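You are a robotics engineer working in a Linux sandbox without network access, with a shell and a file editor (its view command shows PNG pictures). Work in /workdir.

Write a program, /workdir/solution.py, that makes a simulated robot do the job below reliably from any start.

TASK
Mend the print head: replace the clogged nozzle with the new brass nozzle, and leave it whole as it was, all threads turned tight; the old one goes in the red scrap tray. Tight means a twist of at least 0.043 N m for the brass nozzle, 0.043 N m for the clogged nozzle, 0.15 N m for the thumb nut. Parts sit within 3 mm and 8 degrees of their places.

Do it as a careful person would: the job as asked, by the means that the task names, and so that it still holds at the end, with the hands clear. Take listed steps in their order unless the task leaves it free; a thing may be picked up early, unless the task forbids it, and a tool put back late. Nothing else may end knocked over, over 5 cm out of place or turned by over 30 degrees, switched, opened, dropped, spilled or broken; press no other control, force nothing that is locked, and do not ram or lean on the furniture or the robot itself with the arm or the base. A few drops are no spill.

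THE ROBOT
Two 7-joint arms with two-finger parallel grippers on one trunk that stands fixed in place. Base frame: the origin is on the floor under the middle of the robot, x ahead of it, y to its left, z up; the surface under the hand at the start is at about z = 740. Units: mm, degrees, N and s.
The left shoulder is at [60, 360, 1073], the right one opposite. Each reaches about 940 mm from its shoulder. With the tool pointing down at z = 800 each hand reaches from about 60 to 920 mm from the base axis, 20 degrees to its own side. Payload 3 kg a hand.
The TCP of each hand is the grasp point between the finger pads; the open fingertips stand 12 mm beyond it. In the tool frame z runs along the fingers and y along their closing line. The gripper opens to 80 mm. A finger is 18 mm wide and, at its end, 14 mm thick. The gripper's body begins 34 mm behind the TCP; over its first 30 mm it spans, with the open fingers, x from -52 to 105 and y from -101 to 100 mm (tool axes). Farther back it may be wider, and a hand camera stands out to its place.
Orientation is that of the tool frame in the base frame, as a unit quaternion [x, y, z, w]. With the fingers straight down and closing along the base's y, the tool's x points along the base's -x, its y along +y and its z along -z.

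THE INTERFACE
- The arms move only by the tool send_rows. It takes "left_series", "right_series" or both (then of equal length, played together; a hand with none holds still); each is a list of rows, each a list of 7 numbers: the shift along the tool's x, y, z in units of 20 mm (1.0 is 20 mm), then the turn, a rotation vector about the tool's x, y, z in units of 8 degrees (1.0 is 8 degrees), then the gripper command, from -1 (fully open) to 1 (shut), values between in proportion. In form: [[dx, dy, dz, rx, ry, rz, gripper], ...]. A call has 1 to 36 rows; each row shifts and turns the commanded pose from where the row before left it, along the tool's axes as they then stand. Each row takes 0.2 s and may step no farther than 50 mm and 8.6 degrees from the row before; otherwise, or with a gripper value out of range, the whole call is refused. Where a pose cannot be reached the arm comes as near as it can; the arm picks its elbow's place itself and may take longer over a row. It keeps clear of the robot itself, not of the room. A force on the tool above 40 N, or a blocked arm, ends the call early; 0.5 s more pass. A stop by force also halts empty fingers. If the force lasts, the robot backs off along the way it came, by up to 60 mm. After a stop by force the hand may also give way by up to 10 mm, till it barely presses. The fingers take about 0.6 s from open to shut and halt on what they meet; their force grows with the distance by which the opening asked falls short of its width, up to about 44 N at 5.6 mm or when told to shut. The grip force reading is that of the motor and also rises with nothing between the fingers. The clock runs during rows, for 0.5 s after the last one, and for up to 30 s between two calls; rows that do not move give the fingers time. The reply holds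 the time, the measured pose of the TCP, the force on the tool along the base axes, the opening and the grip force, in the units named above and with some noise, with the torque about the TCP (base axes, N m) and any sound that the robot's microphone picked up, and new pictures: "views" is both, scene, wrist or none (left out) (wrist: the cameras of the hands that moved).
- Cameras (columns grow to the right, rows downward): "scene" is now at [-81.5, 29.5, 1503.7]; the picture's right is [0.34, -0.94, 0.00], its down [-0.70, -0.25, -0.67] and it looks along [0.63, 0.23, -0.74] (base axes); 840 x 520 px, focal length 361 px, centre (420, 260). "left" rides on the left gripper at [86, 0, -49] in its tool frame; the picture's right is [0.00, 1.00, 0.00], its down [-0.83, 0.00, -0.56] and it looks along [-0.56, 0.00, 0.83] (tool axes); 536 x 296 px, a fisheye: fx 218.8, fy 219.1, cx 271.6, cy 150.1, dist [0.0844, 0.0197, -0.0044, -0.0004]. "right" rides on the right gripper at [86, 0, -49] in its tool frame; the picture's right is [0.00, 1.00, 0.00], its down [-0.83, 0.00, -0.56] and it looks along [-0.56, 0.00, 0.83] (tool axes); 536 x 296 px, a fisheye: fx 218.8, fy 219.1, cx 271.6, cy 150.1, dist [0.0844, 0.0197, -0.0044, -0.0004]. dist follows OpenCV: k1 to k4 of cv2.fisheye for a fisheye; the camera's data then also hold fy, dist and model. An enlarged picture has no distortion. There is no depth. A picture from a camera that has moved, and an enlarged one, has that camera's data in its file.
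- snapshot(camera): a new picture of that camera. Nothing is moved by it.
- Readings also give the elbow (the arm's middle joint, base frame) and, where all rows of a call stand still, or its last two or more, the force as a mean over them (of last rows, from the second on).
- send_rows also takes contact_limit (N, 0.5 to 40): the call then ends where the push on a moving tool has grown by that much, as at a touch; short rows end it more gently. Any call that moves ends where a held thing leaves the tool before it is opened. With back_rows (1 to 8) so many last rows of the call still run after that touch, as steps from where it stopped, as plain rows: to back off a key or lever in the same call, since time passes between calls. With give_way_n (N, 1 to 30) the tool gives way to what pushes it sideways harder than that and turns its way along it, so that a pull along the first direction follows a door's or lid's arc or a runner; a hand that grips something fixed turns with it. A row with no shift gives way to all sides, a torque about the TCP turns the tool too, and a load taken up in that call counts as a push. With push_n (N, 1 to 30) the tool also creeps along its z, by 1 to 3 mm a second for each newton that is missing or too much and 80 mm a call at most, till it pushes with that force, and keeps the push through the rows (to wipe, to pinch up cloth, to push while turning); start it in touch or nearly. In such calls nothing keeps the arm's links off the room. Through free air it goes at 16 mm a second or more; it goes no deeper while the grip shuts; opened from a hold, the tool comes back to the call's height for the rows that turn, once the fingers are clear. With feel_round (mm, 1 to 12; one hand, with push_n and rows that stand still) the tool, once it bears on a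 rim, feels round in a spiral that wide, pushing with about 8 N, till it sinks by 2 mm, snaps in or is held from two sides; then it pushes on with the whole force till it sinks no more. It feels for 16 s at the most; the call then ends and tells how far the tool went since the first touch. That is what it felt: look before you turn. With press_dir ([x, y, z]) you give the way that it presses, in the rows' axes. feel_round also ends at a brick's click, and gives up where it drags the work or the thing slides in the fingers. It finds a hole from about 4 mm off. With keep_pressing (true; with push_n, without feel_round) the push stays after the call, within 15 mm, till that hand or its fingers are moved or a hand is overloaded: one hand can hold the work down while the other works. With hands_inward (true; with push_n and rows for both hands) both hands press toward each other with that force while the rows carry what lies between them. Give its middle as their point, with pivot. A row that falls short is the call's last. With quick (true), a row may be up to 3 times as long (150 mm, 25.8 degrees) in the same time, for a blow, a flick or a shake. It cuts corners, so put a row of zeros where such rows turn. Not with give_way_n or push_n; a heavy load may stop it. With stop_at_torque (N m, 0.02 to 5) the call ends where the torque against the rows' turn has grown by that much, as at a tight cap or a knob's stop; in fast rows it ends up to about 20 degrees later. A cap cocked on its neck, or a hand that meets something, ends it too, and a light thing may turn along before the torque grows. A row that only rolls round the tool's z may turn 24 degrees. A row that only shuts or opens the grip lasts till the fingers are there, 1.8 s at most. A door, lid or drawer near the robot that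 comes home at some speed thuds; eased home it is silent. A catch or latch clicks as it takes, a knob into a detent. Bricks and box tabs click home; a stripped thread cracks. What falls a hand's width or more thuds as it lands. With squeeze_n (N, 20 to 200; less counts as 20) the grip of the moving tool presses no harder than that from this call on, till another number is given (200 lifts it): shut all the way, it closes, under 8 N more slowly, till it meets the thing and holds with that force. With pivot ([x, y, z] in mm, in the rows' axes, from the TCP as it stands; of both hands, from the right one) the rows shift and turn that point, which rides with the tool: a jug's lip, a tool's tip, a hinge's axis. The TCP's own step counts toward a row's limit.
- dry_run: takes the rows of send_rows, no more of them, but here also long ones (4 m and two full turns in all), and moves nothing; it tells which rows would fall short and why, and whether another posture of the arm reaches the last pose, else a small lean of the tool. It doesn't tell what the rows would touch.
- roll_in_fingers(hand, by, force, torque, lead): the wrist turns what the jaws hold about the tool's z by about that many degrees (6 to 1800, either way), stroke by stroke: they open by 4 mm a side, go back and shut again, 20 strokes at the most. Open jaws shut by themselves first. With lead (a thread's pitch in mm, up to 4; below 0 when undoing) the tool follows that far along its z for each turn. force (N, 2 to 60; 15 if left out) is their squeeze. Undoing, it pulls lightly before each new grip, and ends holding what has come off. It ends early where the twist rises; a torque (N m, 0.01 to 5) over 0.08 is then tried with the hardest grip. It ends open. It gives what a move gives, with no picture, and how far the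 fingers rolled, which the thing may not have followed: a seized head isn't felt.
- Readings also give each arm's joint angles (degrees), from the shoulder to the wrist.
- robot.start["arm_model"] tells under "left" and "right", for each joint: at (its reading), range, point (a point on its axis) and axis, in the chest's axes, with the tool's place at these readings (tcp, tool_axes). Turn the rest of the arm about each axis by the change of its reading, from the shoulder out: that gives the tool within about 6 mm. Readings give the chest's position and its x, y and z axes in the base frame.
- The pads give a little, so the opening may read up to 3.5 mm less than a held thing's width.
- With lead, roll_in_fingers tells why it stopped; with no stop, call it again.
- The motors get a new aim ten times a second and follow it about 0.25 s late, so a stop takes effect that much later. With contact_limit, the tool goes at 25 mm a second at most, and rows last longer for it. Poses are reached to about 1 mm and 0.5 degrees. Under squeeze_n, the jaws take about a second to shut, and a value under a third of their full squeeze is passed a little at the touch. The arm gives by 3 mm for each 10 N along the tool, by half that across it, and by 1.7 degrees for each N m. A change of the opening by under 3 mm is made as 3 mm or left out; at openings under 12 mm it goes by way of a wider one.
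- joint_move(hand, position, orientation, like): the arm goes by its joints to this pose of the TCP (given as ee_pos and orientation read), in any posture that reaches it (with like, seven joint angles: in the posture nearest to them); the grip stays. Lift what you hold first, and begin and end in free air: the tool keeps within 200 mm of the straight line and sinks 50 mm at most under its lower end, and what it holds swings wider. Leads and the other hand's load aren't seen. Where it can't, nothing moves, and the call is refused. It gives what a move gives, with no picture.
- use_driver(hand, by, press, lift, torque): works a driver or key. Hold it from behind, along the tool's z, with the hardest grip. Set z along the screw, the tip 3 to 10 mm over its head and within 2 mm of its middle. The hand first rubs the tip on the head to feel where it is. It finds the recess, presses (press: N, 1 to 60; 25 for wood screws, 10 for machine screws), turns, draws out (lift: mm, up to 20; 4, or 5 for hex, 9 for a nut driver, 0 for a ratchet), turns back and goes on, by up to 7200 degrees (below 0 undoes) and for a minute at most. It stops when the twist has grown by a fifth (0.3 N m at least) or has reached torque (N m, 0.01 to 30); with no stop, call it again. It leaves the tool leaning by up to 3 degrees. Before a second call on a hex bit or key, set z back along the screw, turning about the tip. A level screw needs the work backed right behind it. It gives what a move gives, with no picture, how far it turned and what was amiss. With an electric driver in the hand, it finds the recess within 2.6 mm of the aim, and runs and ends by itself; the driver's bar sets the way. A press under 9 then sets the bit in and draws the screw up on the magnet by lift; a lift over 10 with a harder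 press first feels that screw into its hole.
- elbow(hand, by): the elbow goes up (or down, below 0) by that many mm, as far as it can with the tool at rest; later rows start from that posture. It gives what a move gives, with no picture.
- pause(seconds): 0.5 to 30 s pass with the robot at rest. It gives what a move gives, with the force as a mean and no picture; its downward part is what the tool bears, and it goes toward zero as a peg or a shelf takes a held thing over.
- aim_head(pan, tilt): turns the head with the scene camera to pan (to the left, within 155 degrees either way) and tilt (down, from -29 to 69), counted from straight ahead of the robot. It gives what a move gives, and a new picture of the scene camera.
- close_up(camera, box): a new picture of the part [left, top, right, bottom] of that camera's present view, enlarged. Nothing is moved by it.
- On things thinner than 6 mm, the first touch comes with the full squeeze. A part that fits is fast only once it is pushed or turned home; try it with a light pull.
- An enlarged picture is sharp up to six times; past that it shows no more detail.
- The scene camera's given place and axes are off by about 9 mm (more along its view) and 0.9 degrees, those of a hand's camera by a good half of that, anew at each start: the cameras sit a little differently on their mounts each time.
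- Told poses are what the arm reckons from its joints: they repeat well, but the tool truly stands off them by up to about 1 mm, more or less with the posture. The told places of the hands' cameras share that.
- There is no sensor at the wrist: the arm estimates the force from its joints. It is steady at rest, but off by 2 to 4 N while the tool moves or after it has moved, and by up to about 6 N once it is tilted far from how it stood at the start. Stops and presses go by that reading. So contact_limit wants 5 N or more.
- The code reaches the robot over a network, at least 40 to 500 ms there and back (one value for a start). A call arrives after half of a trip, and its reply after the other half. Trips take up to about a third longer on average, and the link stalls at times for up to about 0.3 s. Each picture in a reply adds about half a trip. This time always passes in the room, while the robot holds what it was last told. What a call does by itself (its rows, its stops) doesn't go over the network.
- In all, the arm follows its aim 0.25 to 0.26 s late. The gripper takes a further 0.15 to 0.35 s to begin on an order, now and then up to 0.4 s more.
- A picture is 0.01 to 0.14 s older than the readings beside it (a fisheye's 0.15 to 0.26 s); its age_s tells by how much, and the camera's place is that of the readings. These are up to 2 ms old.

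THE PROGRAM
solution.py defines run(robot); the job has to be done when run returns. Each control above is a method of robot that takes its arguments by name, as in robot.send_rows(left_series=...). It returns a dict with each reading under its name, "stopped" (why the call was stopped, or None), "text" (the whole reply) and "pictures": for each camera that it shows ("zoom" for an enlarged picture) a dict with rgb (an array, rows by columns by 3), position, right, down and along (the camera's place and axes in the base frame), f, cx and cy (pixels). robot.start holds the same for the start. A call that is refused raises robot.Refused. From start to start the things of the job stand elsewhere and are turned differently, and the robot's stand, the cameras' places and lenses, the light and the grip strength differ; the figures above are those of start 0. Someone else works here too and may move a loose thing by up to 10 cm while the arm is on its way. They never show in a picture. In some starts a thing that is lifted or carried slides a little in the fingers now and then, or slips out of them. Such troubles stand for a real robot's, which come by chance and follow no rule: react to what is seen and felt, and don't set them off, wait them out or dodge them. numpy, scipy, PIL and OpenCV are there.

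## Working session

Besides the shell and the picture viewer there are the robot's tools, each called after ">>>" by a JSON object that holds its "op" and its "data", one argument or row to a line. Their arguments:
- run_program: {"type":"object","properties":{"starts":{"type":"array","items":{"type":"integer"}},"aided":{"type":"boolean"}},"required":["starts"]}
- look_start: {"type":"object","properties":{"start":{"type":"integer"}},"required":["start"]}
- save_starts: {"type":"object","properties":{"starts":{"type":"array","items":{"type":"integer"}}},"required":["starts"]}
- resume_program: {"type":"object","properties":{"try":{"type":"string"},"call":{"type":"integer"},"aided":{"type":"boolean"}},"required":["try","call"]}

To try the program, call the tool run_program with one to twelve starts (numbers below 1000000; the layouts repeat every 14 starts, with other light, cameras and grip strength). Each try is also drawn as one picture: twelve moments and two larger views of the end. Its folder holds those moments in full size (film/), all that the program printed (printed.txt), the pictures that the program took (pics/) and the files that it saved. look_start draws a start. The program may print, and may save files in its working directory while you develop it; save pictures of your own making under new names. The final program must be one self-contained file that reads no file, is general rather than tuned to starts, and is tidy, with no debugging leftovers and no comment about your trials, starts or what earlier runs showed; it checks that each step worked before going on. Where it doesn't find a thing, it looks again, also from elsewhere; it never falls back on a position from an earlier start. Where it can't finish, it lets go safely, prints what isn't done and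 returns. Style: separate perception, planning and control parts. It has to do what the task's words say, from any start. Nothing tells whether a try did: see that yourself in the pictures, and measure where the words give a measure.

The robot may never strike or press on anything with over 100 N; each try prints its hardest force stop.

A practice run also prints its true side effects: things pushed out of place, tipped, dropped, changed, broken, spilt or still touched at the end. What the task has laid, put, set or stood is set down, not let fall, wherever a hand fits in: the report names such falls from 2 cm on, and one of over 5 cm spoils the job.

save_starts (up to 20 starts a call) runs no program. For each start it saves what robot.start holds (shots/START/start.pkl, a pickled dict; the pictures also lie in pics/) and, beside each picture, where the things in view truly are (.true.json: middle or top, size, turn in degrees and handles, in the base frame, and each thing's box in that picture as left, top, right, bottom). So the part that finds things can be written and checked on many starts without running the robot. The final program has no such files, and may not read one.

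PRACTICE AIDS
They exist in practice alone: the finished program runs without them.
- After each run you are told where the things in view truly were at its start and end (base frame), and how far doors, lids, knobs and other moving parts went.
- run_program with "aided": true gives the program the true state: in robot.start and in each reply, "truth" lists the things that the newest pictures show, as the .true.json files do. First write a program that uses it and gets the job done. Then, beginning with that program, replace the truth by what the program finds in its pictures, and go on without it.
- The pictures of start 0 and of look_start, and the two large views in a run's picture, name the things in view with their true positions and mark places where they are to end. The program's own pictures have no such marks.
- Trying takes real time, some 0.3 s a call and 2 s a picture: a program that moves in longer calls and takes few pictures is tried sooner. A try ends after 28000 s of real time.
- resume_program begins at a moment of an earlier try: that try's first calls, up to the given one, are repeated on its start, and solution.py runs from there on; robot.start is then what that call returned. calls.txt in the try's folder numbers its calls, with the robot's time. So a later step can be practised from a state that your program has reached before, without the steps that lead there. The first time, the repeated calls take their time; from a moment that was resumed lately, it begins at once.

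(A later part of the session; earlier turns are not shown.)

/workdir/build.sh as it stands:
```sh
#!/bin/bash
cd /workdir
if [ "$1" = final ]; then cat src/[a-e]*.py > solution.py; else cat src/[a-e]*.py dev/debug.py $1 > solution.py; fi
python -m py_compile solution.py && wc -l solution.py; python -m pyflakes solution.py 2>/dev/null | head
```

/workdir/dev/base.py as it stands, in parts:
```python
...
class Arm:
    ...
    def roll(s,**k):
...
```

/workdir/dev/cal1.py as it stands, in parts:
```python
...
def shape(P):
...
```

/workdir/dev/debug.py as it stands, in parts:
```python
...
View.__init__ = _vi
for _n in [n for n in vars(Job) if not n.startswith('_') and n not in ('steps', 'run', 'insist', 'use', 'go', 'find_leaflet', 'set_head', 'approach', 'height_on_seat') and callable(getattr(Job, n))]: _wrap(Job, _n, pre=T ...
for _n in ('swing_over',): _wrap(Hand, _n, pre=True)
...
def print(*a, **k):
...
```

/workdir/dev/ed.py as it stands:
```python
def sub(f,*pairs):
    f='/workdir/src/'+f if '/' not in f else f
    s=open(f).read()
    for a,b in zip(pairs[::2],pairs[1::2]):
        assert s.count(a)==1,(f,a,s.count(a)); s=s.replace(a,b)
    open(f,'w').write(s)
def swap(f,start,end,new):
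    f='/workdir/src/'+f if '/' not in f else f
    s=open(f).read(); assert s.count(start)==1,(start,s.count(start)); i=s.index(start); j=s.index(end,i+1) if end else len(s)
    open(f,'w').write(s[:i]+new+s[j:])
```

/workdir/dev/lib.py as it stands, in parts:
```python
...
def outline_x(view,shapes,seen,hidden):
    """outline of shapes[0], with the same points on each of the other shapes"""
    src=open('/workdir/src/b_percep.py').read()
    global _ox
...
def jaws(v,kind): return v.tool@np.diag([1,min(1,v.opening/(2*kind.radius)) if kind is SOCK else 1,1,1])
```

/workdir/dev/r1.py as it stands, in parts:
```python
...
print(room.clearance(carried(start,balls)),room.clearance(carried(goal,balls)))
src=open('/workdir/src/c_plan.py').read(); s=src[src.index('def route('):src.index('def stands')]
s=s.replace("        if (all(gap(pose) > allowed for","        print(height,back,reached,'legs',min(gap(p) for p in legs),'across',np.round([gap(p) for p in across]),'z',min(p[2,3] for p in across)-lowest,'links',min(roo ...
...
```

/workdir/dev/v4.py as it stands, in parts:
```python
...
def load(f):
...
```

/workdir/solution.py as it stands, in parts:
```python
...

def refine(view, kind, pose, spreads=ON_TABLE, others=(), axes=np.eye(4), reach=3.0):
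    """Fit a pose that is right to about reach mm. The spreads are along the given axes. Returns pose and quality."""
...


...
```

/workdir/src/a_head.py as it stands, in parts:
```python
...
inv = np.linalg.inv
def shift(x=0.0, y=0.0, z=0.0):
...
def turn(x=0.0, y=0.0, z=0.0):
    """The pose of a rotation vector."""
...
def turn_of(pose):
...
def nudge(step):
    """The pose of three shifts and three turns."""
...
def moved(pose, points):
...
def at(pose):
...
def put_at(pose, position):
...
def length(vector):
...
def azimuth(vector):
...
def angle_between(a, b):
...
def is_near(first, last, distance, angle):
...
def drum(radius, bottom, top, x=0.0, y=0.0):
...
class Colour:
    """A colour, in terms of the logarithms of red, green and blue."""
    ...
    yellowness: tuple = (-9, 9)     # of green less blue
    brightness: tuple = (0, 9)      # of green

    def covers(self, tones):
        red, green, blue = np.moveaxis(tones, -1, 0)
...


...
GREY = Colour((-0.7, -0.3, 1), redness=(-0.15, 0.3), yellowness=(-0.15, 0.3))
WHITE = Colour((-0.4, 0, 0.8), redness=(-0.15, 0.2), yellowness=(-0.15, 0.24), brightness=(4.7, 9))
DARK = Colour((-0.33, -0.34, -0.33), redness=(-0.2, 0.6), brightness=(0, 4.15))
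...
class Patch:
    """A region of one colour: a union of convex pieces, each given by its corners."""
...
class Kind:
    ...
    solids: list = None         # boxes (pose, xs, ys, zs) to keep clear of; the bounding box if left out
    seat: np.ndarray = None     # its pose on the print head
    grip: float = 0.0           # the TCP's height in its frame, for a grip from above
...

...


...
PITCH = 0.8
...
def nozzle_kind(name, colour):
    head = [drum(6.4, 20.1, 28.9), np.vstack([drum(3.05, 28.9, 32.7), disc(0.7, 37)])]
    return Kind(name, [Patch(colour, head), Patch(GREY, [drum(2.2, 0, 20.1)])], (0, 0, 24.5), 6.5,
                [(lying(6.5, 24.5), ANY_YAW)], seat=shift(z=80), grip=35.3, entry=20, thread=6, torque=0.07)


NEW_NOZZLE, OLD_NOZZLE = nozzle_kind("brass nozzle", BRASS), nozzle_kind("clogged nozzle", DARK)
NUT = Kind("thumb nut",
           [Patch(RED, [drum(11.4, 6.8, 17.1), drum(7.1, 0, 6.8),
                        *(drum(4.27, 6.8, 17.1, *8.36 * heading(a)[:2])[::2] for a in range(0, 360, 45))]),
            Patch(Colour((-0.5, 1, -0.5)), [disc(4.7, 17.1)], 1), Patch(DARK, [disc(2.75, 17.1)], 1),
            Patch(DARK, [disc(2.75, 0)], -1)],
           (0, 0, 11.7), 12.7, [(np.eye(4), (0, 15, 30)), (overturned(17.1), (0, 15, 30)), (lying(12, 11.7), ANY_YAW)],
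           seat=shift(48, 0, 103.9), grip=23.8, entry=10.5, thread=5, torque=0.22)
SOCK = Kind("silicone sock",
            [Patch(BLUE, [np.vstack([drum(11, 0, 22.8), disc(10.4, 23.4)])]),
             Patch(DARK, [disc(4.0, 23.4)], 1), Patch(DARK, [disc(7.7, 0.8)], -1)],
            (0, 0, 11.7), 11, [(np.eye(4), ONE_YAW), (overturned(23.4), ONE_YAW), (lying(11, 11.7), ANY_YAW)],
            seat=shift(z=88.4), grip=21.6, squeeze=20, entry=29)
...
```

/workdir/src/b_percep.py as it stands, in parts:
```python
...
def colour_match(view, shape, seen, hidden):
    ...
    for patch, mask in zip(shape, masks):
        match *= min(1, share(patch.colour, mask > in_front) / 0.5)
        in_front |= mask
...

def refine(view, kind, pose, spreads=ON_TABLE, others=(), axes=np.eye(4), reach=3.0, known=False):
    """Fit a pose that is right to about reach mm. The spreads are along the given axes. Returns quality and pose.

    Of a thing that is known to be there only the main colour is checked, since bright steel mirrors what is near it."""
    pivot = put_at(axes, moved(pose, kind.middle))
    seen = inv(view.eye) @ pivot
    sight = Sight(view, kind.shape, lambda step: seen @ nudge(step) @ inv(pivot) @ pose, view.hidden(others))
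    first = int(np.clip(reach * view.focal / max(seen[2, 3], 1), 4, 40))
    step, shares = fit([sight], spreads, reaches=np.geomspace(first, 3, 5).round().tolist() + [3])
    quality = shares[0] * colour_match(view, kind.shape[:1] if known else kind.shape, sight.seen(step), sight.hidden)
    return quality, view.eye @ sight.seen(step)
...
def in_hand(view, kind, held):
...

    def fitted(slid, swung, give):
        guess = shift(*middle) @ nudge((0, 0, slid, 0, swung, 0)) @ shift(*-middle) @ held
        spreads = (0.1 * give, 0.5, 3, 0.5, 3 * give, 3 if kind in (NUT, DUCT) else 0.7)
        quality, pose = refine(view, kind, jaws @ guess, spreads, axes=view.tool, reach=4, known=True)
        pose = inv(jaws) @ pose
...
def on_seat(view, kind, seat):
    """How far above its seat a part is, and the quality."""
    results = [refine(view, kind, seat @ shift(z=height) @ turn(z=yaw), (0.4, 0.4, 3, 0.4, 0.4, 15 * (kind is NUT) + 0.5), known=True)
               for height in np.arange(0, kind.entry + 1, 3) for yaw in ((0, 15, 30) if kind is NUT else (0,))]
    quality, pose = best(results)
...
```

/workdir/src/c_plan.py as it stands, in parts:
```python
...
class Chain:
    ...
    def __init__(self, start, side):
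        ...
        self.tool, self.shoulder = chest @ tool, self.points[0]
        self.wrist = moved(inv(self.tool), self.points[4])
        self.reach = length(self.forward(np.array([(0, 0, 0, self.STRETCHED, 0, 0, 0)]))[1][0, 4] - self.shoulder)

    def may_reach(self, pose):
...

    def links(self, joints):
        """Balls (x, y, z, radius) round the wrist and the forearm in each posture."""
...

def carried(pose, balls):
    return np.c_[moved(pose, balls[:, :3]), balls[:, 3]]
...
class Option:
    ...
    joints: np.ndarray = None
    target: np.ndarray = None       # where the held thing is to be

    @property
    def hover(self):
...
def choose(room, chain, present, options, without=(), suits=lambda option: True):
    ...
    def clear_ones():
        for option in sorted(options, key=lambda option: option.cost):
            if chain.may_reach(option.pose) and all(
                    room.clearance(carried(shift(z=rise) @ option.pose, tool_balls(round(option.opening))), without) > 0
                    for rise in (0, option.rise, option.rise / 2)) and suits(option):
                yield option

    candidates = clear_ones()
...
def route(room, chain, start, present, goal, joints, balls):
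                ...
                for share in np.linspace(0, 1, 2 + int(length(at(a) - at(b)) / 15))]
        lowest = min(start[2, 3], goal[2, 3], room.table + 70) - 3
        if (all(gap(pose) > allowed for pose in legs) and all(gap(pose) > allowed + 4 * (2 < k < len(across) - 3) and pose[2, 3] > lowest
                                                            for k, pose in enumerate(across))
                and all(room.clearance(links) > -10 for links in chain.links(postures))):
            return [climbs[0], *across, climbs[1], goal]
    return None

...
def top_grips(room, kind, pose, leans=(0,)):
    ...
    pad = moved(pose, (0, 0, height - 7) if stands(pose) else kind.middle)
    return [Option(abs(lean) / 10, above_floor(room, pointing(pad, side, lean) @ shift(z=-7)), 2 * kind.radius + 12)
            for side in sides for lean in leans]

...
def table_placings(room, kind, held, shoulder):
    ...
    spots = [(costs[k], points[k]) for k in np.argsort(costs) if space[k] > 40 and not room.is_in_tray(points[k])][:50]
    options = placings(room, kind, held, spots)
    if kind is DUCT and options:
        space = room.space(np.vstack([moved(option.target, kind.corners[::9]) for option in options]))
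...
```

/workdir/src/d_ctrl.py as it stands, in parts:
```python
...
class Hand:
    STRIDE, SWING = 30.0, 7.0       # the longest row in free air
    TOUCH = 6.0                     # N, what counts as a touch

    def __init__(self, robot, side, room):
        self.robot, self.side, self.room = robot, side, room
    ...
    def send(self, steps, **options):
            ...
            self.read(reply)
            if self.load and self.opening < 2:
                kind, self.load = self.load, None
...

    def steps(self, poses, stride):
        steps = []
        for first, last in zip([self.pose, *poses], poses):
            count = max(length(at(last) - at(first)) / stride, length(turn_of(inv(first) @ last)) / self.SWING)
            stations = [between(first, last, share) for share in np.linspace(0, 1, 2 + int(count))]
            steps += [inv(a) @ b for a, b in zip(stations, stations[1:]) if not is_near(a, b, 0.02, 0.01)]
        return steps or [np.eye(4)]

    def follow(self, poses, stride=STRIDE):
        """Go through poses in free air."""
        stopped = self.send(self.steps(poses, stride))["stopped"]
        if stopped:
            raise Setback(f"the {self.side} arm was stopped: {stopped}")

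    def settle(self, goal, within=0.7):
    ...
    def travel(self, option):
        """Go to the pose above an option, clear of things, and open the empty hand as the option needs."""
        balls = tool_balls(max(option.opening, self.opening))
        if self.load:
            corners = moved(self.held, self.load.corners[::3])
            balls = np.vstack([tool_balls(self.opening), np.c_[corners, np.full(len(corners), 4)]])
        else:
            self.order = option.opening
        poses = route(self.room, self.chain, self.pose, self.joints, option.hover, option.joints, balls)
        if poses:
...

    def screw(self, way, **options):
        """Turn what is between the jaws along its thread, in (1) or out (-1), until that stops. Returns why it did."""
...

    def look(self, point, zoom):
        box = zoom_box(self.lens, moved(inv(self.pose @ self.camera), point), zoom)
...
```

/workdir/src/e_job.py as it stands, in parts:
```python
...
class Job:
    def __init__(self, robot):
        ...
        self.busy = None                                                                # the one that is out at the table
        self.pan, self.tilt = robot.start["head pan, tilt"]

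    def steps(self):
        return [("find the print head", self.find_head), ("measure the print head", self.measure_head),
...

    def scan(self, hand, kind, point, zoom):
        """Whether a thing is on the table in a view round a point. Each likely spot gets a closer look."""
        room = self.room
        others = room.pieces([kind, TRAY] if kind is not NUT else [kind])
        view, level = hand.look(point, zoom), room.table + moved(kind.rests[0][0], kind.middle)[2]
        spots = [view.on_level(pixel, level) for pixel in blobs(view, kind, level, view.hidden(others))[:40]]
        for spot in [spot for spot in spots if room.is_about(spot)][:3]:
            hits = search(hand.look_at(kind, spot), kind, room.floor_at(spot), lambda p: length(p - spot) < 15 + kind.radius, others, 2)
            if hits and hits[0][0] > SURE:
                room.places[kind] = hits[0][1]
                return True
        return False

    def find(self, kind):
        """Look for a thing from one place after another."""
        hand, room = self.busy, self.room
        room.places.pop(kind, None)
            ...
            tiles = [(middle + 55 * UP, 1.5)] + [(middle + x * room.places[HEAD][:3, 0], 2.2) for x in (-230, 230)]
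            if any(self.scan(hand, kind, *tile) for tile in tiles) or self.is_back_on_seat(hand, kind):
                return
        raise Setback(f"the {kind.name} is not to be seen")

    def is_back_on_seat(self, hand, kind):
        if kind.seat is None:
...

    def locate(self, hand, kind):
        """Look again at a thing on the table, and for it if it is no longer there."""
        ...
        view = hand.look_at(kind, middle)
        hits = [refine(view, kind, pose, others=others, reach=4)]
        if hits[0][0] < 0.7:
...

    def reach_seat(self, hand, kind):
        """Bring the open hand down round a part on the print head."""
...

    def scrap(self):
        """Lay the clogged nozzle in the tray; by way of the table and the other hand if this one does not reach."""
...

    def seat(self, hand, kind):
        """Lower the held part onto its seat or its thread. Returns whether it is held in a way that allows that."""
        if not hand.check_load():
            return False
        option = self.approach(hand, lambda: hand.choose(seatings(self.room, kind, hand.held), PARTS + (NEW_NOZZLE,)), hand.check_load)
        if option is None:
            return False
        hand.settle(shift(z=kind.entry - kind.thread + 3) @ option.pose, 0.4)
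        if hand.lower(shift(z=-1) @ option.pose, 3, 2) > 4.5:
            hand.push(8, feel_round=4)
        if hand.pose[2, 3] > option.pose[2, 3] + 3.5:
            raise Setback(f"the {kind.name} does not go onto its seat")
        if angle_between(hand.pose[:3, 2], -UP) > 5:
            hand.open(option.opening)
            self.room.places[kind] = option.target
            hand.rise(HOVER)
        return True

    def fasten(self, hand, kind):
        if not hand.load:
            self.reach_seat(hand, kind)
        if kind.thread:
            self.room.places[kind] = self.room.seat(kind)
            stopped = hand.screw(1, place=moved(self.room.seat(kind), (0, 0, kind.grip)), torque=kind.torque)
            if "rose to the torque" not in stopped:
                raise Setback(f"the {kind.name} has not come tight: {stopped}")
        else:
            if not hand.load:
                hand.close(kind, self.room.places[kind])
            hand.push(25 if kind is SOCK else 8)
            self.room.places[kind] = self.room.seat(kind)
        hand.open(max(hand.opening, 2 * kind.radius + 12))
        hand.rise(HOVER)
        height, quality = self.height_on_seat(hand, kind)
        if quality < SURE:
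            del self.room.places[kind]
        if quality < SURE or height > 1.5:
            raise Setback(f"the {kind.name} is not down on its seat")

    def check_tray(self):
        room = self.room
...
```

```bash
cd /workdir && grep -h "leant" runs/01[56]*/trace.txt | cut -c1-250; python - <<'EOF'
exec(open('/workdir/dev/pl.py').read())
import re
for run in ('016_start17','016_start21','016_start24','016_start19','016_start16','015_start0','015_start5','015_start12'):
    try: st=pickle.load(open(f'/workdir/runs/{run}/start.pkl','rb'))
    except Exception as e: continue
    c=Chain(st,'left'); out=[]
    for l in open(f'/workdir/runs/{run}/trace.txt'):
        m=re.search(r'\. (?:send|roll) l .*F \[[^\]]*\] \[([^\]]*)\]',l)
        if m:
            q=np.array(m.group(1).split(),float); p=c.forward(q[None])[1][0]
            out.append((p[3][1],l.split()[0],q,p[3],p[4],'leant' in l))
    out.sort(key=lambda x:-x[0])
    print(run,st['chest position'])
    for o in out[:2]+[o for o in out if o[5]][:2]: print('   ',o[1:])
EOF
```

```text
 300 1070.4     . send l 9  [ 524.8  212.4 1041.9] s-40 l5 w 36.0 F [-0.5 -0.3  0. ]   the arm was blocked (forearm on something outside); the com {'the left forearm leant on something, up to 32 N': ''}
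 301 1073.0    . send l 36  [ 508.1  204.4 1061.3] s-41 l5 w 36.0 F [-0.4 -0.8  0.7] [ -71   80  107  126  -49   86 -162]  the arm was blocked (forearm on something outside); the com {'the left forearm leant on something, up to 49 N': ''}
 302 1075.3    . send l 36  [ 496.   194.  1062.1] s-41 l5 w 36.0 F [-0.2 -1.5  1.1] [ -72   80  108  128  -49   85 -160]  the arm was blocked (forearm on something outside); the com {'the left forearm leant on something, up to 31 N': ''}
 303 1077.7    . send l 36  [ 483.   184.6 1062.6] s-41 l5 w 36.0 F [-0.6  0.5  1.5] [ -72   80  108  130  -49   84 -159]  the arm was blocked (forearm on something outside); the com {'the left forearm leant on something, up to 44 N': ''}
 304 1080.0    . send l 36  [ 471.   176.3 1062.5] s-41 l5 w 36.0 F [ 0.9 -1.   1.6] [ -72   80  109  132  -48   83 -157]  the arm was blocked (forearm on something outside); the com {'the left forearm leant on something, up to 40 N': ''}
 675 1757.6   . send l 21  [ 409.5  319.8 1085.4] s174 l2 w 80.0 F [ 1.5  1.  -0.8] [ 36 -40 -31 150  -9  68   9]  the arm was blocked; the commanded pose is now the measured {'the left forearm leant on something, up to 25 N': ''}
 676 1759.4   . send l 7  [ 407.6  320.5 1086.5] s174 l2 w 80.0 F [1.2 2.1 0. ]   the arm was blocked; the commanded pose is now the measured {'the left forearm leant on something, up to 36 N': '', 'hardest press of base, trunk or arm so far': '36 N'
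016_start17 [0.0, 0.1, 1073.0]
    ('675', array([ 36., -40., -31., 150.,  -9.,  68.,   9.]), array([ -35.45,  482.07, 1360.53]), array([ 335.74,  379.93, 1282.52]), True)
    ('350', array([ -24.,   44.,   30.,  108.,   -2.,   39., -104.]), array([ 324.39,  432.56, 1250.67]), array([600.66, 341.57, 986.67]), False)
    ('675', array([ 36., -40., -31., 150.,  -9.,  68.,   9.]), array([ -35.45,  482.07, 1360.53]), array([ 335.74,  379.93, 1282.52]), True)
016_start21 [0.1, 0.2, 1072.9]
    ('164', array([ -13.,   34.,   26.,  120.,   -7.,   41., -134.]), array([ 300.37,  378.56, 1293.45]), array([ 542.93,  266.31, 1005.6 ]), False)
    ('141', array([-3., 54.,  2., 78., 37., 78., 41.]), array([ 364.03,  373.24, 1191.97]), array([704.68, 378.49, 996.47]), False)
016_start24 [0.1, 0.1, 1073.1]
    ('152', array([-6., 55.,  2., 76., 34., 80., 40.]), array([ 364.92,  389.15, 1186.76]), array([708.11, 412.84, 997.26]), False)
    ('194', array([-3., 47.,  0., 94.,  0., 28., -2.]), array([ 347.14,  375.06, 1228.22]), array([652.46, 391.07, 981.71]), False)
016_start19 [0.1, -0.0, 1072.9]
    ('158', array([-10.,  56.,   7.,  79.,  51.,  64.,  53.]), array([ 364.97,  403.41, 1181.72]), array([695.96, 417.  , 970.79]), False)
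    ('234', array([  2., -55.,  -2., 159.,  -2.,  75.,   2.]), array([-151.11,  370.27, 1321.66]), array([ 241.34,  363.98, 1308.68]), False)
016_start16 [-0.0, 0.0, 1073.0]
    ('302', array([ -72.,   80.,  108.,  128.,  -49.,   85., -160.]), array([ 229.38,  627.5 , 1152.99]), array([ 491.06,  345.13, 1230.73]), True)
    ('303', array([ -72.,   80.,  108.,  130.,  -49.,   84., -159.]), array([ 229.38,  627.5 , 1152.99]), array([ 481.84,  335.82, 1226.72]), True)
    ('302', array([ -72.,   80.,  108.,  128.,  -49.,   85., -160.]), array([ 229.38,  627.5 , 1152.99]), array([ 491.06,  345.13, 1230.73]), True)
    ('303', array([ -72.,   80.,  108.,  130.,  -49.,   84., -159.]), array([ 229.38,  627.5 , 1152.99]), array([ 481.84,  335.82, 1226.72]), True)
```

View /workdir/runs/016_start17/film.png

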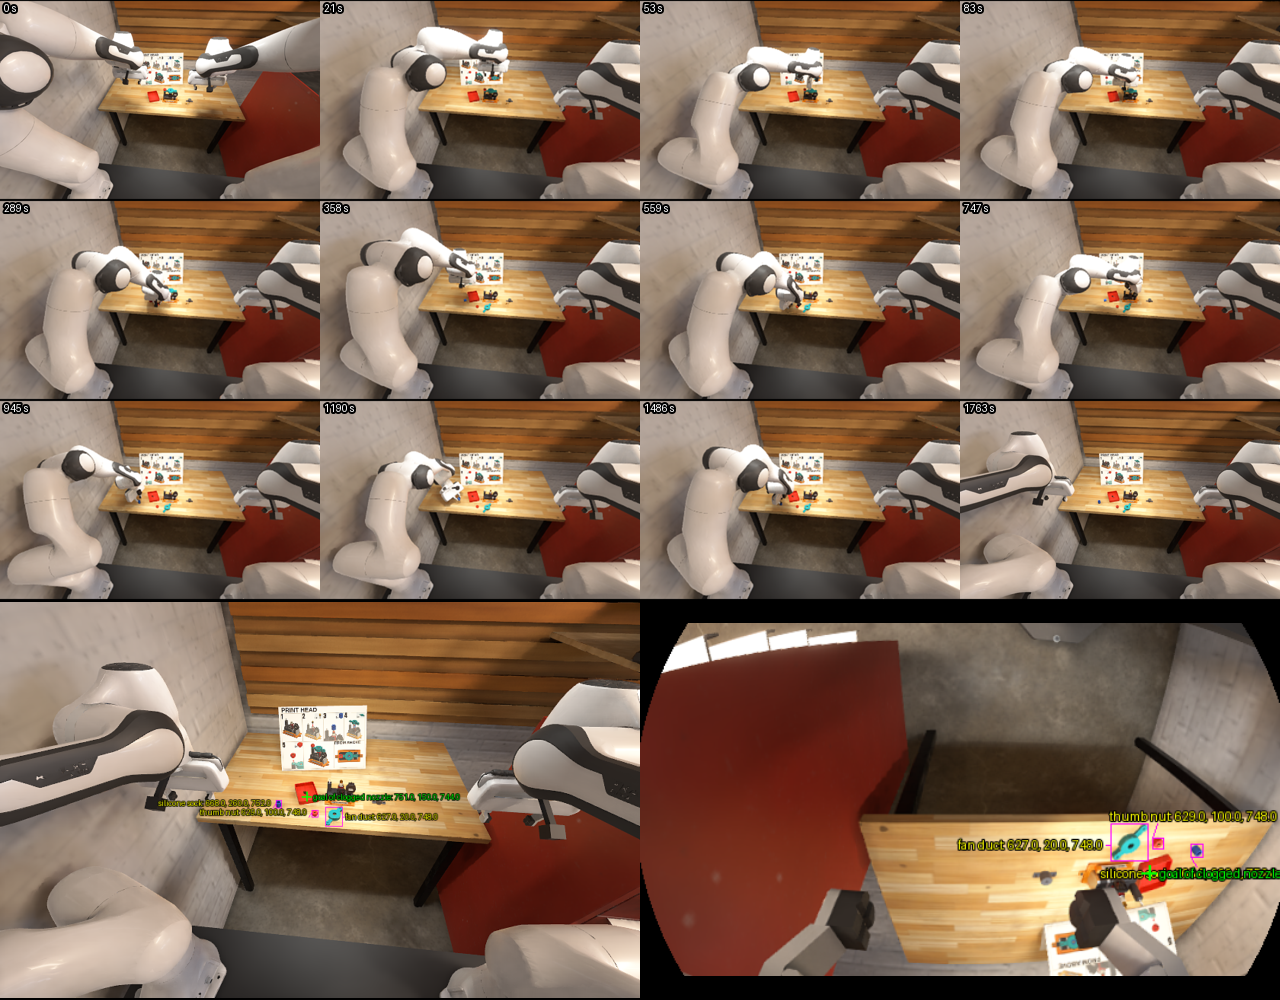

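```bash
cd /workdir && python - <<'EOF'
exec(open('/workdir/dev/ed.py').read())
# ---- perception: soft colour for steel
sub('a_head.py',"""    brightness: tuple = (0, 9)      # of green
""","""    brightness: tuple = (0, 9)      # of green
    mirrors: bool = False           # whether it may take on the colours of what is near it
""","WHITE = Colour(","STEEL = replace(GREY, mirrors=True)\nWHITE = Colour(","Patch(GREY, [drum(2.2","Patch(STEEL, [drum(2.2")
sub('b_percep.py',"match *= min(1, share(patch.colour, mask > in_front) / 0.5)","match *= np.clip(share(patch.colour, mask > in_front) / 0.5, 0.85 * patch.colour.mirrors, 1)",
", reach=3.0, known=False):",", reach=3.0):",
""" Returns quality and pose.

    Of a thing that is known to be there only the main colour is checked, since bright steel mirrors what is near it.\"\"\"""",' Returns quality and pose."""',
"kind.shape[:1] if known else kind.shape","kind.shape","reach=4, known=True)","reach=4)","+ 0.5), known=True)","+ 0.5))")
# ---- planning
sub('c_plan.py',"""        self.wrist = moved(inv(self.tool), self.points[4])
""","""        self.wrist = moved(inv(self.tool), self.points[4])
        self.roll_sign = np.sign(self.axes[6] @ self.tool[:3, 2])
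""","""    def links(self, joints):""","""    def roll_to_start(self, joints, way):
        \"\"\"The roll about the tool's z that leaves the last joint room for a half turn that way, well within its range.\"\"\"
        return self.roll_sign * ((self.low[6] + self.high[6]) / 2 - joints[6]) - 90 * way

    def links(self, joints):""",
"""    target: np.ndarray = None       # where the held thing is to be
""","""    target: np.ndarray = None       # where the held thing is to be
    margin: float = 0.0             # the clearance wanted beyond the usual one
""",
"""        for option in sorted(options, key=lambda option: option.cost):
            if chain.may_reach(option.pose) and all(
                    room.clearance(carried(shift(z=rise) @ option.pose, tool_balls(round(option.opening))), without) > 0
                    for rise in (0, option.rise, option.rise / 2)) and suits(option):
                yield option
""","""        near = (option for option in sorted(options, key=lambda option: option.cost) if chain.may_reach(option.pose))
        for option in itertools.islice(near, 3000):
            balls = carried(option.pose, tool_balls(round(option.opening)))
            if all(room.clearance(balls + (0, 0, rise, 0), without) > option.margin
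                   for rise in (0, option.rise, option.rise / 2)) and suits(option):
                yield option
""",
"""    return [Option(abs(lean) / 10, above_floor(room, pointing(pad, side, lean) @ shift(z=-7)), 2 * kind.radius + 12)
            for side in sides for lean in leans]""","""    return [Option(abs(lean) / 10 + extra, above_floor(room, pointing(pad, side, lean) @ shift(z=-7)), 2 * kind.radius + play)
            for side in sides for lean in leans for play, extra in ((12, 0), (7, 3))]""",
"""    options = placings(room, kind, held, spots)
    if kind is DUCT""","""    options = [replace(option, margin=5) for option in placings(room, kind, held, spots)]
    if kind is DUCT""",
"""        lowest = min(start[2, 3], goal[2, 3], room.table + 70) - 3
        if (all(gap(pose) > allowed for pose in legs) and all(gap(pose) > allowed + 4 * (2 < k < len(across) - 3) and pose[2, 3] > lowest
                                                            for k, pose in enumerate(across))
                and all(room.clearance(links) > -10 for links in chain.links(postures))):
""","""        lowest = min(start[2, 3], goal[2, 3], room.table + 70) - 3
        margins = np.minimum(12, 4 * np.minimum(np.arange(len(across)), np.arange(len(across))[::-1])) - 0.5
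        if (all(gap(pose) > allowed for pose in legs)
                and all(gap(pose) > margin and pose[2, 3] > lowest for margin, pose in zip(margins, across))
                and all(room.clearance(links) > -10 for links in chain.links(postures))):
""",
"""def carried(pose, balls):""","""def travel_balls(opening, load, held):
    \"\"\"The hand as it sweeps through the room: nothing may pass between its fingers, and it has its load.\"\"\"
    between_fingers = balls_on((-9, 9), (-opening / 2, opening / 2), (FINGERTIP - 1, FINGERTIP), 7, 2)
    corners = moved(held, load.corners[::3]) if load else np.zeros((0, 3))
    return np.vstack([tool_balls(round(opening)), between_fingers, np.c_[corners, np.full(len(corners), 4)]])


def carried(pose, balls):""")
# ---- control
sub('d_ctrl.py',"STRIDE, SWING = 30.0, 7.0 ","STRIDE, SWING = 26.0, 7.0 ",
"""            if self.load and self.opening < 2:""","""            if self.load and (self.opening < 2 or "left the tool" in (reply["stopped"] or "")):""",
"""    def steps(self, poses, stride):
        steps = []
        for first, last in zip([self.pose, *poses], poses):
            count = max(length(at(last) - at(first)) / stride, length(turn_of(inv(first) @ last)) / self.SWING)
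            stations = [between(first, last, share) for share in np.linspace(0, 1, 2 + int(count))]
            steps += [inv(a) @ b for a, b in zip(stations, stations[1:]) if not is_near(a, b, 0.02, 0.01)]
        return steps or [np.eye(4)]
""","""    def steps(self, poses, stride):
        \"\"\"The steps through poses, with a halt at each corner, which the arm would otherwise cut.\"\"\"
        steps, course = [], np.zeros(3)
        for first, last in zip([self.pose, *poses], poses):
            leg = at(last) - at(first)
            if length(leg) > 3:
                if length(course) and angle_between(leg, course) > 35:
                    steps.append(np.eye(4))
                course = leg
            count = max(length(leg) / stride, length(turn_of(inv(first) @ last)) / self.SWING)
            stations = [between(first, last, share) for share in np.linspace(0, 1, 2 + int(count))]
            steps += [inv(a) @ b for a, b in zip(stations, stations[1:]) if not is_near(a, b, 0.02, 0.01)]
        return steps or [np.eye(4)]
""",
"""        balls = tool_balls(max(option.opening, self.opening))
        if self.load:
            corners = moved(self.held, self.load.corners[::3])
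            balls = np.vstack([tool_balls(self.opening), np.c_[corners, np.full(len(corners), 4)]])
        else:
            self.order = option.opening
""","""        if not self.load:
            self.order = option.opening
        if abs(self.joints[2]) > 20 and not is_near(self.pose, option.hover, 30, 20):
            self.read(self.robot.elbow(hand=self.side, by=300))
        balls = travel_balls(max(self.order, self.opening), self.load, self.held)
""")
swap('d_ctrl.py',"    def screw(self, way","    def look(self, point",'''    def roll(self, way, place, **options):
        """Turn what is between the jaws along its thread by one turn, in (1) or out (-1). Returns why that stopped, if it did.

        The wrist is first wound back and centred over the place, so that the strokes need no swing of the elbow."""
        angle = self.chain.roll_to_start(self.joints, way)
        if abs(angle) > 20:
            count = int(abs(angle) / 15) + 1
            self.send([turn(z=angle / count)] * count)
        self.settle(pointing(place, azimuth(self.pose[:3, 0])))
        reply = self.robot.roll_in_fingers(hand=self.side, by=360 * way, lead=PITCH * way, force=20, **options)
        self.read(reply)
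        self.order = 0 if reply[f"{self.side}_grip_force"] > 3 else self.opening
        return reply["stopped"] or ""

    def unscrew(self):
        """Undo the part between the open jaws. Returns whether it has come off, and is in the jaws."""
        x, y, _ = at(self.pose)
        for _ in range(self.TURNS):
            stopped = self.roll(-1, (x, y, self.pose[2, 3]))
            if stopped:
                return "come off" in stopped and self.order == 0
        return False

    def tighten(self, place, torque):
        """Screw in the part between the open jaws. Returns whether it has stood the torque, twice in a row."""
        stood = False
        for _ in range(self.TURNS):
            stopped = self.roll(1, place, torque=torque)
            if stopped and (stood or "rose to the torque" not in stopped):
                return "rose to the torque" in stopped
            stood = bool(stopped)
        return False

''')
sub('d_ctrl.py',"""    TOUCH = 6.0                     # N, what counts as a touch
""","""    TOUCH = 6.0                     # N, what counts as a touch
    TURNS = 16                      # more than any thread has
""")
# ---- job
swap('e_job.py',"    def scan(self, hand","    def find(self, kind",'''    def scan(self, hand, kind, point, zoom):
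        """Whether a thing is on the table in a view round a point. Each likely spot gets a closer look."""
        room, hits = self.room, []
        others = room.pieces([kind, TRAY] if kind is not NUT else [kind])
        view, level = hand.look(point, zoom), room.table + moved(kind.rests[0][0], kind.middle)[2]
        spots = [view.on_level(pixel, level) for pixel in blobs(view, kind, level, view.hidden(others))[:40]]
        for spot in [spot for spot in spots if room.is_about(spot)][:3]:
            if best(hits)[0] < 0.6:
                hits += search(hand.look_at(kind, spot), kind, room.floor_at(spot),
                               lambda point: length(point - spot) < 15 + kind.radius, others, 2)
        quality, pose = best(hits)
        if quality > SURE:
            room.places[kind] = pose
        return quality > SURE

''')
swap('e_job.py',"    def is_back_on_seat(","    def locate(",'''    def look_at_seat(self, hand, kind):
        """How high above its seat a part is seen. Where it is not seen there, it counts as lost."""
        seat = self.room.seat(kind)
        height, quality = on_seat(hand.look_at(kind, moved(seat, kind.middle)), kind, seat)
        self.room.places.pop(kind, None)
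        if quality < SURE:
            return None
        self.room.places[kind] = seat @ shift(z=height)
        return height

''')
sub('e_job.py',"""            if any(self.scan(hand, kind, *tile) for tile in tiles) or self.is_back_on_seat(hand, kind):
                return
""","""            if any(self.scan(hand, kind, *tile) for tile in tiles):
                return
            if kind.seat is not None and self.look_at_seat(hand, kind) is not None:
                return
""",
"""        self.pan, self.tilt = robot.start["head pan, tilt"]
""","""        self.pan, self.tilt = robot.start["head pan, tilt"]
        self.misfits = []                                                               # parts found to stand proud of their seats
""")
swap('e_job.py',"    def reach_seat(","    def scrap(",'''    def hover_over_seat(self, hand, kind):
        """Bring the open hand over a part on the print head. Returns the option to grip it with."""
        pose = put_at(self.room.places[kind], at(self.room.seat(kind)))
        option = hand.choose(top_grips(self.room, kind, pose), PARTS + (NEW_NOZZLE,))
        if option is None:
            raise Setback(f"the {kind.name} is out of reach")
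        hand.travel(option)
        return option

    def reach_down(self, hand, kind, option):
        hand.settle(option.hover)
        if hand.lower(option.pose, 1.5) > 2.5:
            raise Setback(f"the hand meets something on its way down to the {kind.name}")
        hand.settle(option.pose)

    def pull_off(self, hand, kind):
        self.reach_down(hand, kind, self.hover_over_seat(hand, kind))
        grip = inv(hand.pose) @ self.room.seat(kind)
        if kind.thread and not hand.unscrew():
            raise Setback(f"the {kind.name} has not come off its thread")
        hand.close(kind, hand.pose @ grip)
        hand.rise(kind.entry + 12, 3)
        hand.check_load()

''')
swap('e_job.py',"    def seat(self, hand","    def check_tray(",'''    def seat(self, hand, kind):
        """Lower the held part onto its seat, or leave it at the start of its thread. Returns whether it has got there."""
        if not hand.check_load():
            return False
        option = self.approach(hand, lambda: hand.choose(seatings(self.room, kind, hand.held), PARTS + (NEW_NOZZLE,)), hand.check_load)
        if option is None:
            return False
        hand.settle(shift(z=kind.entry - kind.thread + 3) @ option.pose, 0.4)
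        if hand.lower(shift(z=-1) @ option.pose, 3, 2) > 4.5:
            hand.push(8, feel_round=4)
        miss = at(hand.pose) - at(option.pose)
        if miss[2] > 3.5 or length(miss[:2]) > 3.5:
            hand.rise(option.rise - miss[2])
            return False
        if kind.thread:
            hand.open(option.opening)
            self.room.places[kind] = option.target
            hand.rise(HOVER)
        return True

    def fasten(self, hand, kind):
        """Screw or press a part home, and see that it is."""
        room, seat = self.room, self.room.seat(kind)
        if not hand.load:
            option = self.hover_over_seat(hand, kind)
            if self.look_at_seat(hand, kind) is None:
                raise Setback(f"the {kind.name} has not stayed on the print head")
            self.reach_down(hand, kind, option)
        if not kind.thread:
            if not hand.load:
                hand.close(kind, room.places[kind])
            hand.push(25 if kind is SOCK else 8)
            room.places[kind] = seat
        elif not hand.tighten(moved(seat, (0, 0, kind.grip + PITCH / 2)), kind.torque):
            raise Setback(f"the {kind.name} has not come tight")
        hand.open(max(hand.opening, 2 * kind.radius + 12))
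        hand.rise(HOVER)
        height = self.look_at_seat(hand, kind)
        if height is None or height > 1.5:
            self.misfits.append(kind)
            if height and self.misfits.count(kind) == 2:
                self.pull_off(hand, kind)
            raise Setback(f"the {kind.name} is not down on its seat")

''')
sub('dev/debug.py',"'approach', 'height_on_seat')","'approach', 'look_at_seat')")
EOF
./build.sh
```

```text
1689 solution.py
```

```bash
cd /workdir && python - <<'EOF'
exec(open('/workdir/dev/ed.py').read())
swap('b_percep.py',"    def fitted(slid, swung, give):","    if quality < SURE:\n        return held, False",'''    def fitted(slid, swung=0, give=0):
        guess = shift(*middle) @ nudge((0, 0, slid, 0, swung, 0)) @ shift(*-middle) @ held
        spreads = (0.1 * give, 0.5, 3, 0.5, 3 * give, {NUT: 8, DUCT: 3}.get(kind, 0.7))
        quality, pose = best([refine(view, kind, jaws @ guess @ turn(z=spin), spreads, axes=view.tool, reach=4) for spin in kind.spins])
        pose = inv(jaws) @ pose
        return quality, put_at(turn(*turn_of(pose)), at(pose))

    quality, pose = fitted(0)
    if quality < 0.6:
        quality, pose = best([(quality + 0.1, pose), fitted(5), fitted(-5)])
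    if quality < 0.55 or kind is DUCT:
        loose = best([fitted(slid, swung, 1) for slid in (0, 5, -5) for swung in (0, 12, -12, 25, -25)])
        if loose[0] > max(SURE, quality + 0.15) and angle_between(loose[1][:3, 2], held[:3, 2]) > 4:
            return loose[1], False
''')
sub('b_percep.py',"for yaw in ((0, 15, 30) if kind is NUT else (0,))]","for yaw in kind.spins]")
sub('a_head.py',"""    seat: np.ndarray = None  ""","""    spins: tuple = (0,)         # the turns about its axis that look different and do not matter
    seat: np.ndarray = None  ""","           seat=shift(48, 0, 103.9),","           spins=(0, 15, -15), seat=shift(48, 0, 103.9),")
sub('d_ctrl.py',"""        angle = self.chain.roll_to_start(self.joints, way)
        if abs(angle) > 20:
            count = int(abs(angle) / 15) + 1
            self.send([turn(z=angle / count)] * count)
""","""        angle = self.chain.roll_to_start(self.joints, way)
        count = int(abs(angle) / 15)
        if count:
            self.send([np.eye(4)] + [turn(z=15 * np.sign(angle))] * count)
""","""        self.order = 0 if reply[f"{self.side}_grip_force"] > 3 else self.opening
        return reply""","""        return reply""",
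"""                return "come off" in stopped and self.order == 0""","""                return "come off" in stopped and "still held" in stopped""")
EOF
python dev/v8.py | head -5; ./build.sh
```

```text
thumb nut 0.63(s1.7) 0.93 0.96 0.99 0.92(s4.1) 0.47 0.67 0.94 0.45 0.95 0.84 0.52 0.41 0.71 0.29!19/77 0.70 0.54 0.89 0.66 0.62 0.51 0.65 0.64 0.89 0.89 0.86 0.79 0.98 0.88 0.53 0.84
fan duct 0.77 0.96 0.93 0.73 0.62 0.94 0.91 0.59 0.85 0.84 0.94 0.80 0.75 0.74 0.43(s3.3) 0.85 0.82 0.74 0.94 0.83 0.14!20/258* 0.79 0.65 0.79 0.80 0.79 0.85 0.70 0.77 0.84 0.57 0.83
silicone sock 1.00 1.00 0.88 0.87 0.98 0.72 0.97 0.92 0.86 0.81 0.76 0.86 1.00 0.96 0.65 0.67 0.65* 0.41* 1.00 1.00 0.77 0.80 0.68 0.84 0.84 0.98 1.00 1.00 0.89 0.82 0.59 0.69 0.70 0.78 1.00 0.96 0.64 0.75 0.86 1.00
clogged nozzle 0.72(s2.3) 0.65 0.46(s2.6) 0.60(s2.7) 0.66 0.75 0.78 0.74 0.50 0.74 0.69 0.74 0.47 0.72 0.55 0.57(s1.8) 0.58 0.73 0.57 0.57(s1.6) 0.69(s1.6)
brass nozzle 0.44 0.70 0.68 0.75 0.81 0.58 0.35 0.90 0.65 0.23!17/174 0.77 0.51 0.35!17/198* 0.80 0.76 0.55 0.64 0.66 0.67 0.77 0.12!21/169 0.72 0.48 0.39* 0.45* 0.45* 0.28!24/185 0.54 0.55 0.55 0.31!24/241* 0.68 0.88 0.53 0.07!26/177 0.53 0.87*
1689 solution.py
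```

>>> {"op": "run_program", "data": {
  "starts": [16,26],
  "aided": true
}}

```text
start 16: the program ran to its end; ended at 1220 s after 446 calls; force stops 0; side effects: none; picture: runs/017_start16/film.png
truly, at the start (base frame, mm): fan duct middle [680.0, 103.0, 846.0], turned -90.0 degrees; brass nozzle middle [772.0, 29.0, 746.0], turned 20.0 degrees; silicone sock middle [680.0, 100.0, 840.0], turned -90.0 degrees; thumb nut middle [680.0, 148.0, 852.0], turned -90.0 degrees; red scrap tray top [587.0, 240.0, 744.0], turned -88.0 degrees; red scrap tray middle [587.0, 240.0, 751.0], turned -88.0 degrees
truly, at the end (base frame, mm): fan duct middle [680.0, 103.0, 846.0], turned -90.0 degrees; thumb nut middle [680.0, 148.0, 852.0], turned 23.0 degrees; clogged nozzle middle [586.0, 239.0, 751.0], turned -60.0 degrees; red scrap tray top [587.0, 240.0, 744.0], turned -88.0 degrees
[446] The print head is mended.
calls 446 time 1220.3 cpu 26

start 26: the program ran to its end; ended at 1311 s after 443 calls; force stops 0; side effects: none; picture: runs/017_start26/film.png
truly, at the start (base frame, mm): fan duct middle [730.0, -47.0, 846.0], turned -90.0 degrees; brass nozzle middle [819.0, 24.0, 746.0], turned -93.0 degrees; thumb nut middle [730.0, -2.0, 852.0], turned -90.0 degrees; red scrap tray top [692.0, 146.0, 744.0], turned -67.0 degrees; red scrap tray middle [692.0, 146.0, 751.0], turned -67.0 degrees
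truly, at the end (base frame, mm): fan duct middle [730.0, -47.0, 846.0], turned -90.0 degrees; brass nozzle middle [730.0, -50.0, 839.0], turned 149.0 degrees; thumb nut middle [730.0, -2.0, 852.0], turned 60.0 degrees; clogged nozzle middle [687.0, 140.0, 751.0], turned -31.0 degrees; red scrap tray top [692.0, 146.0, 744.0], turned -67.0 degrees
[443] The print head is mended.
calls 443 time 1310.3 cpu 25
```

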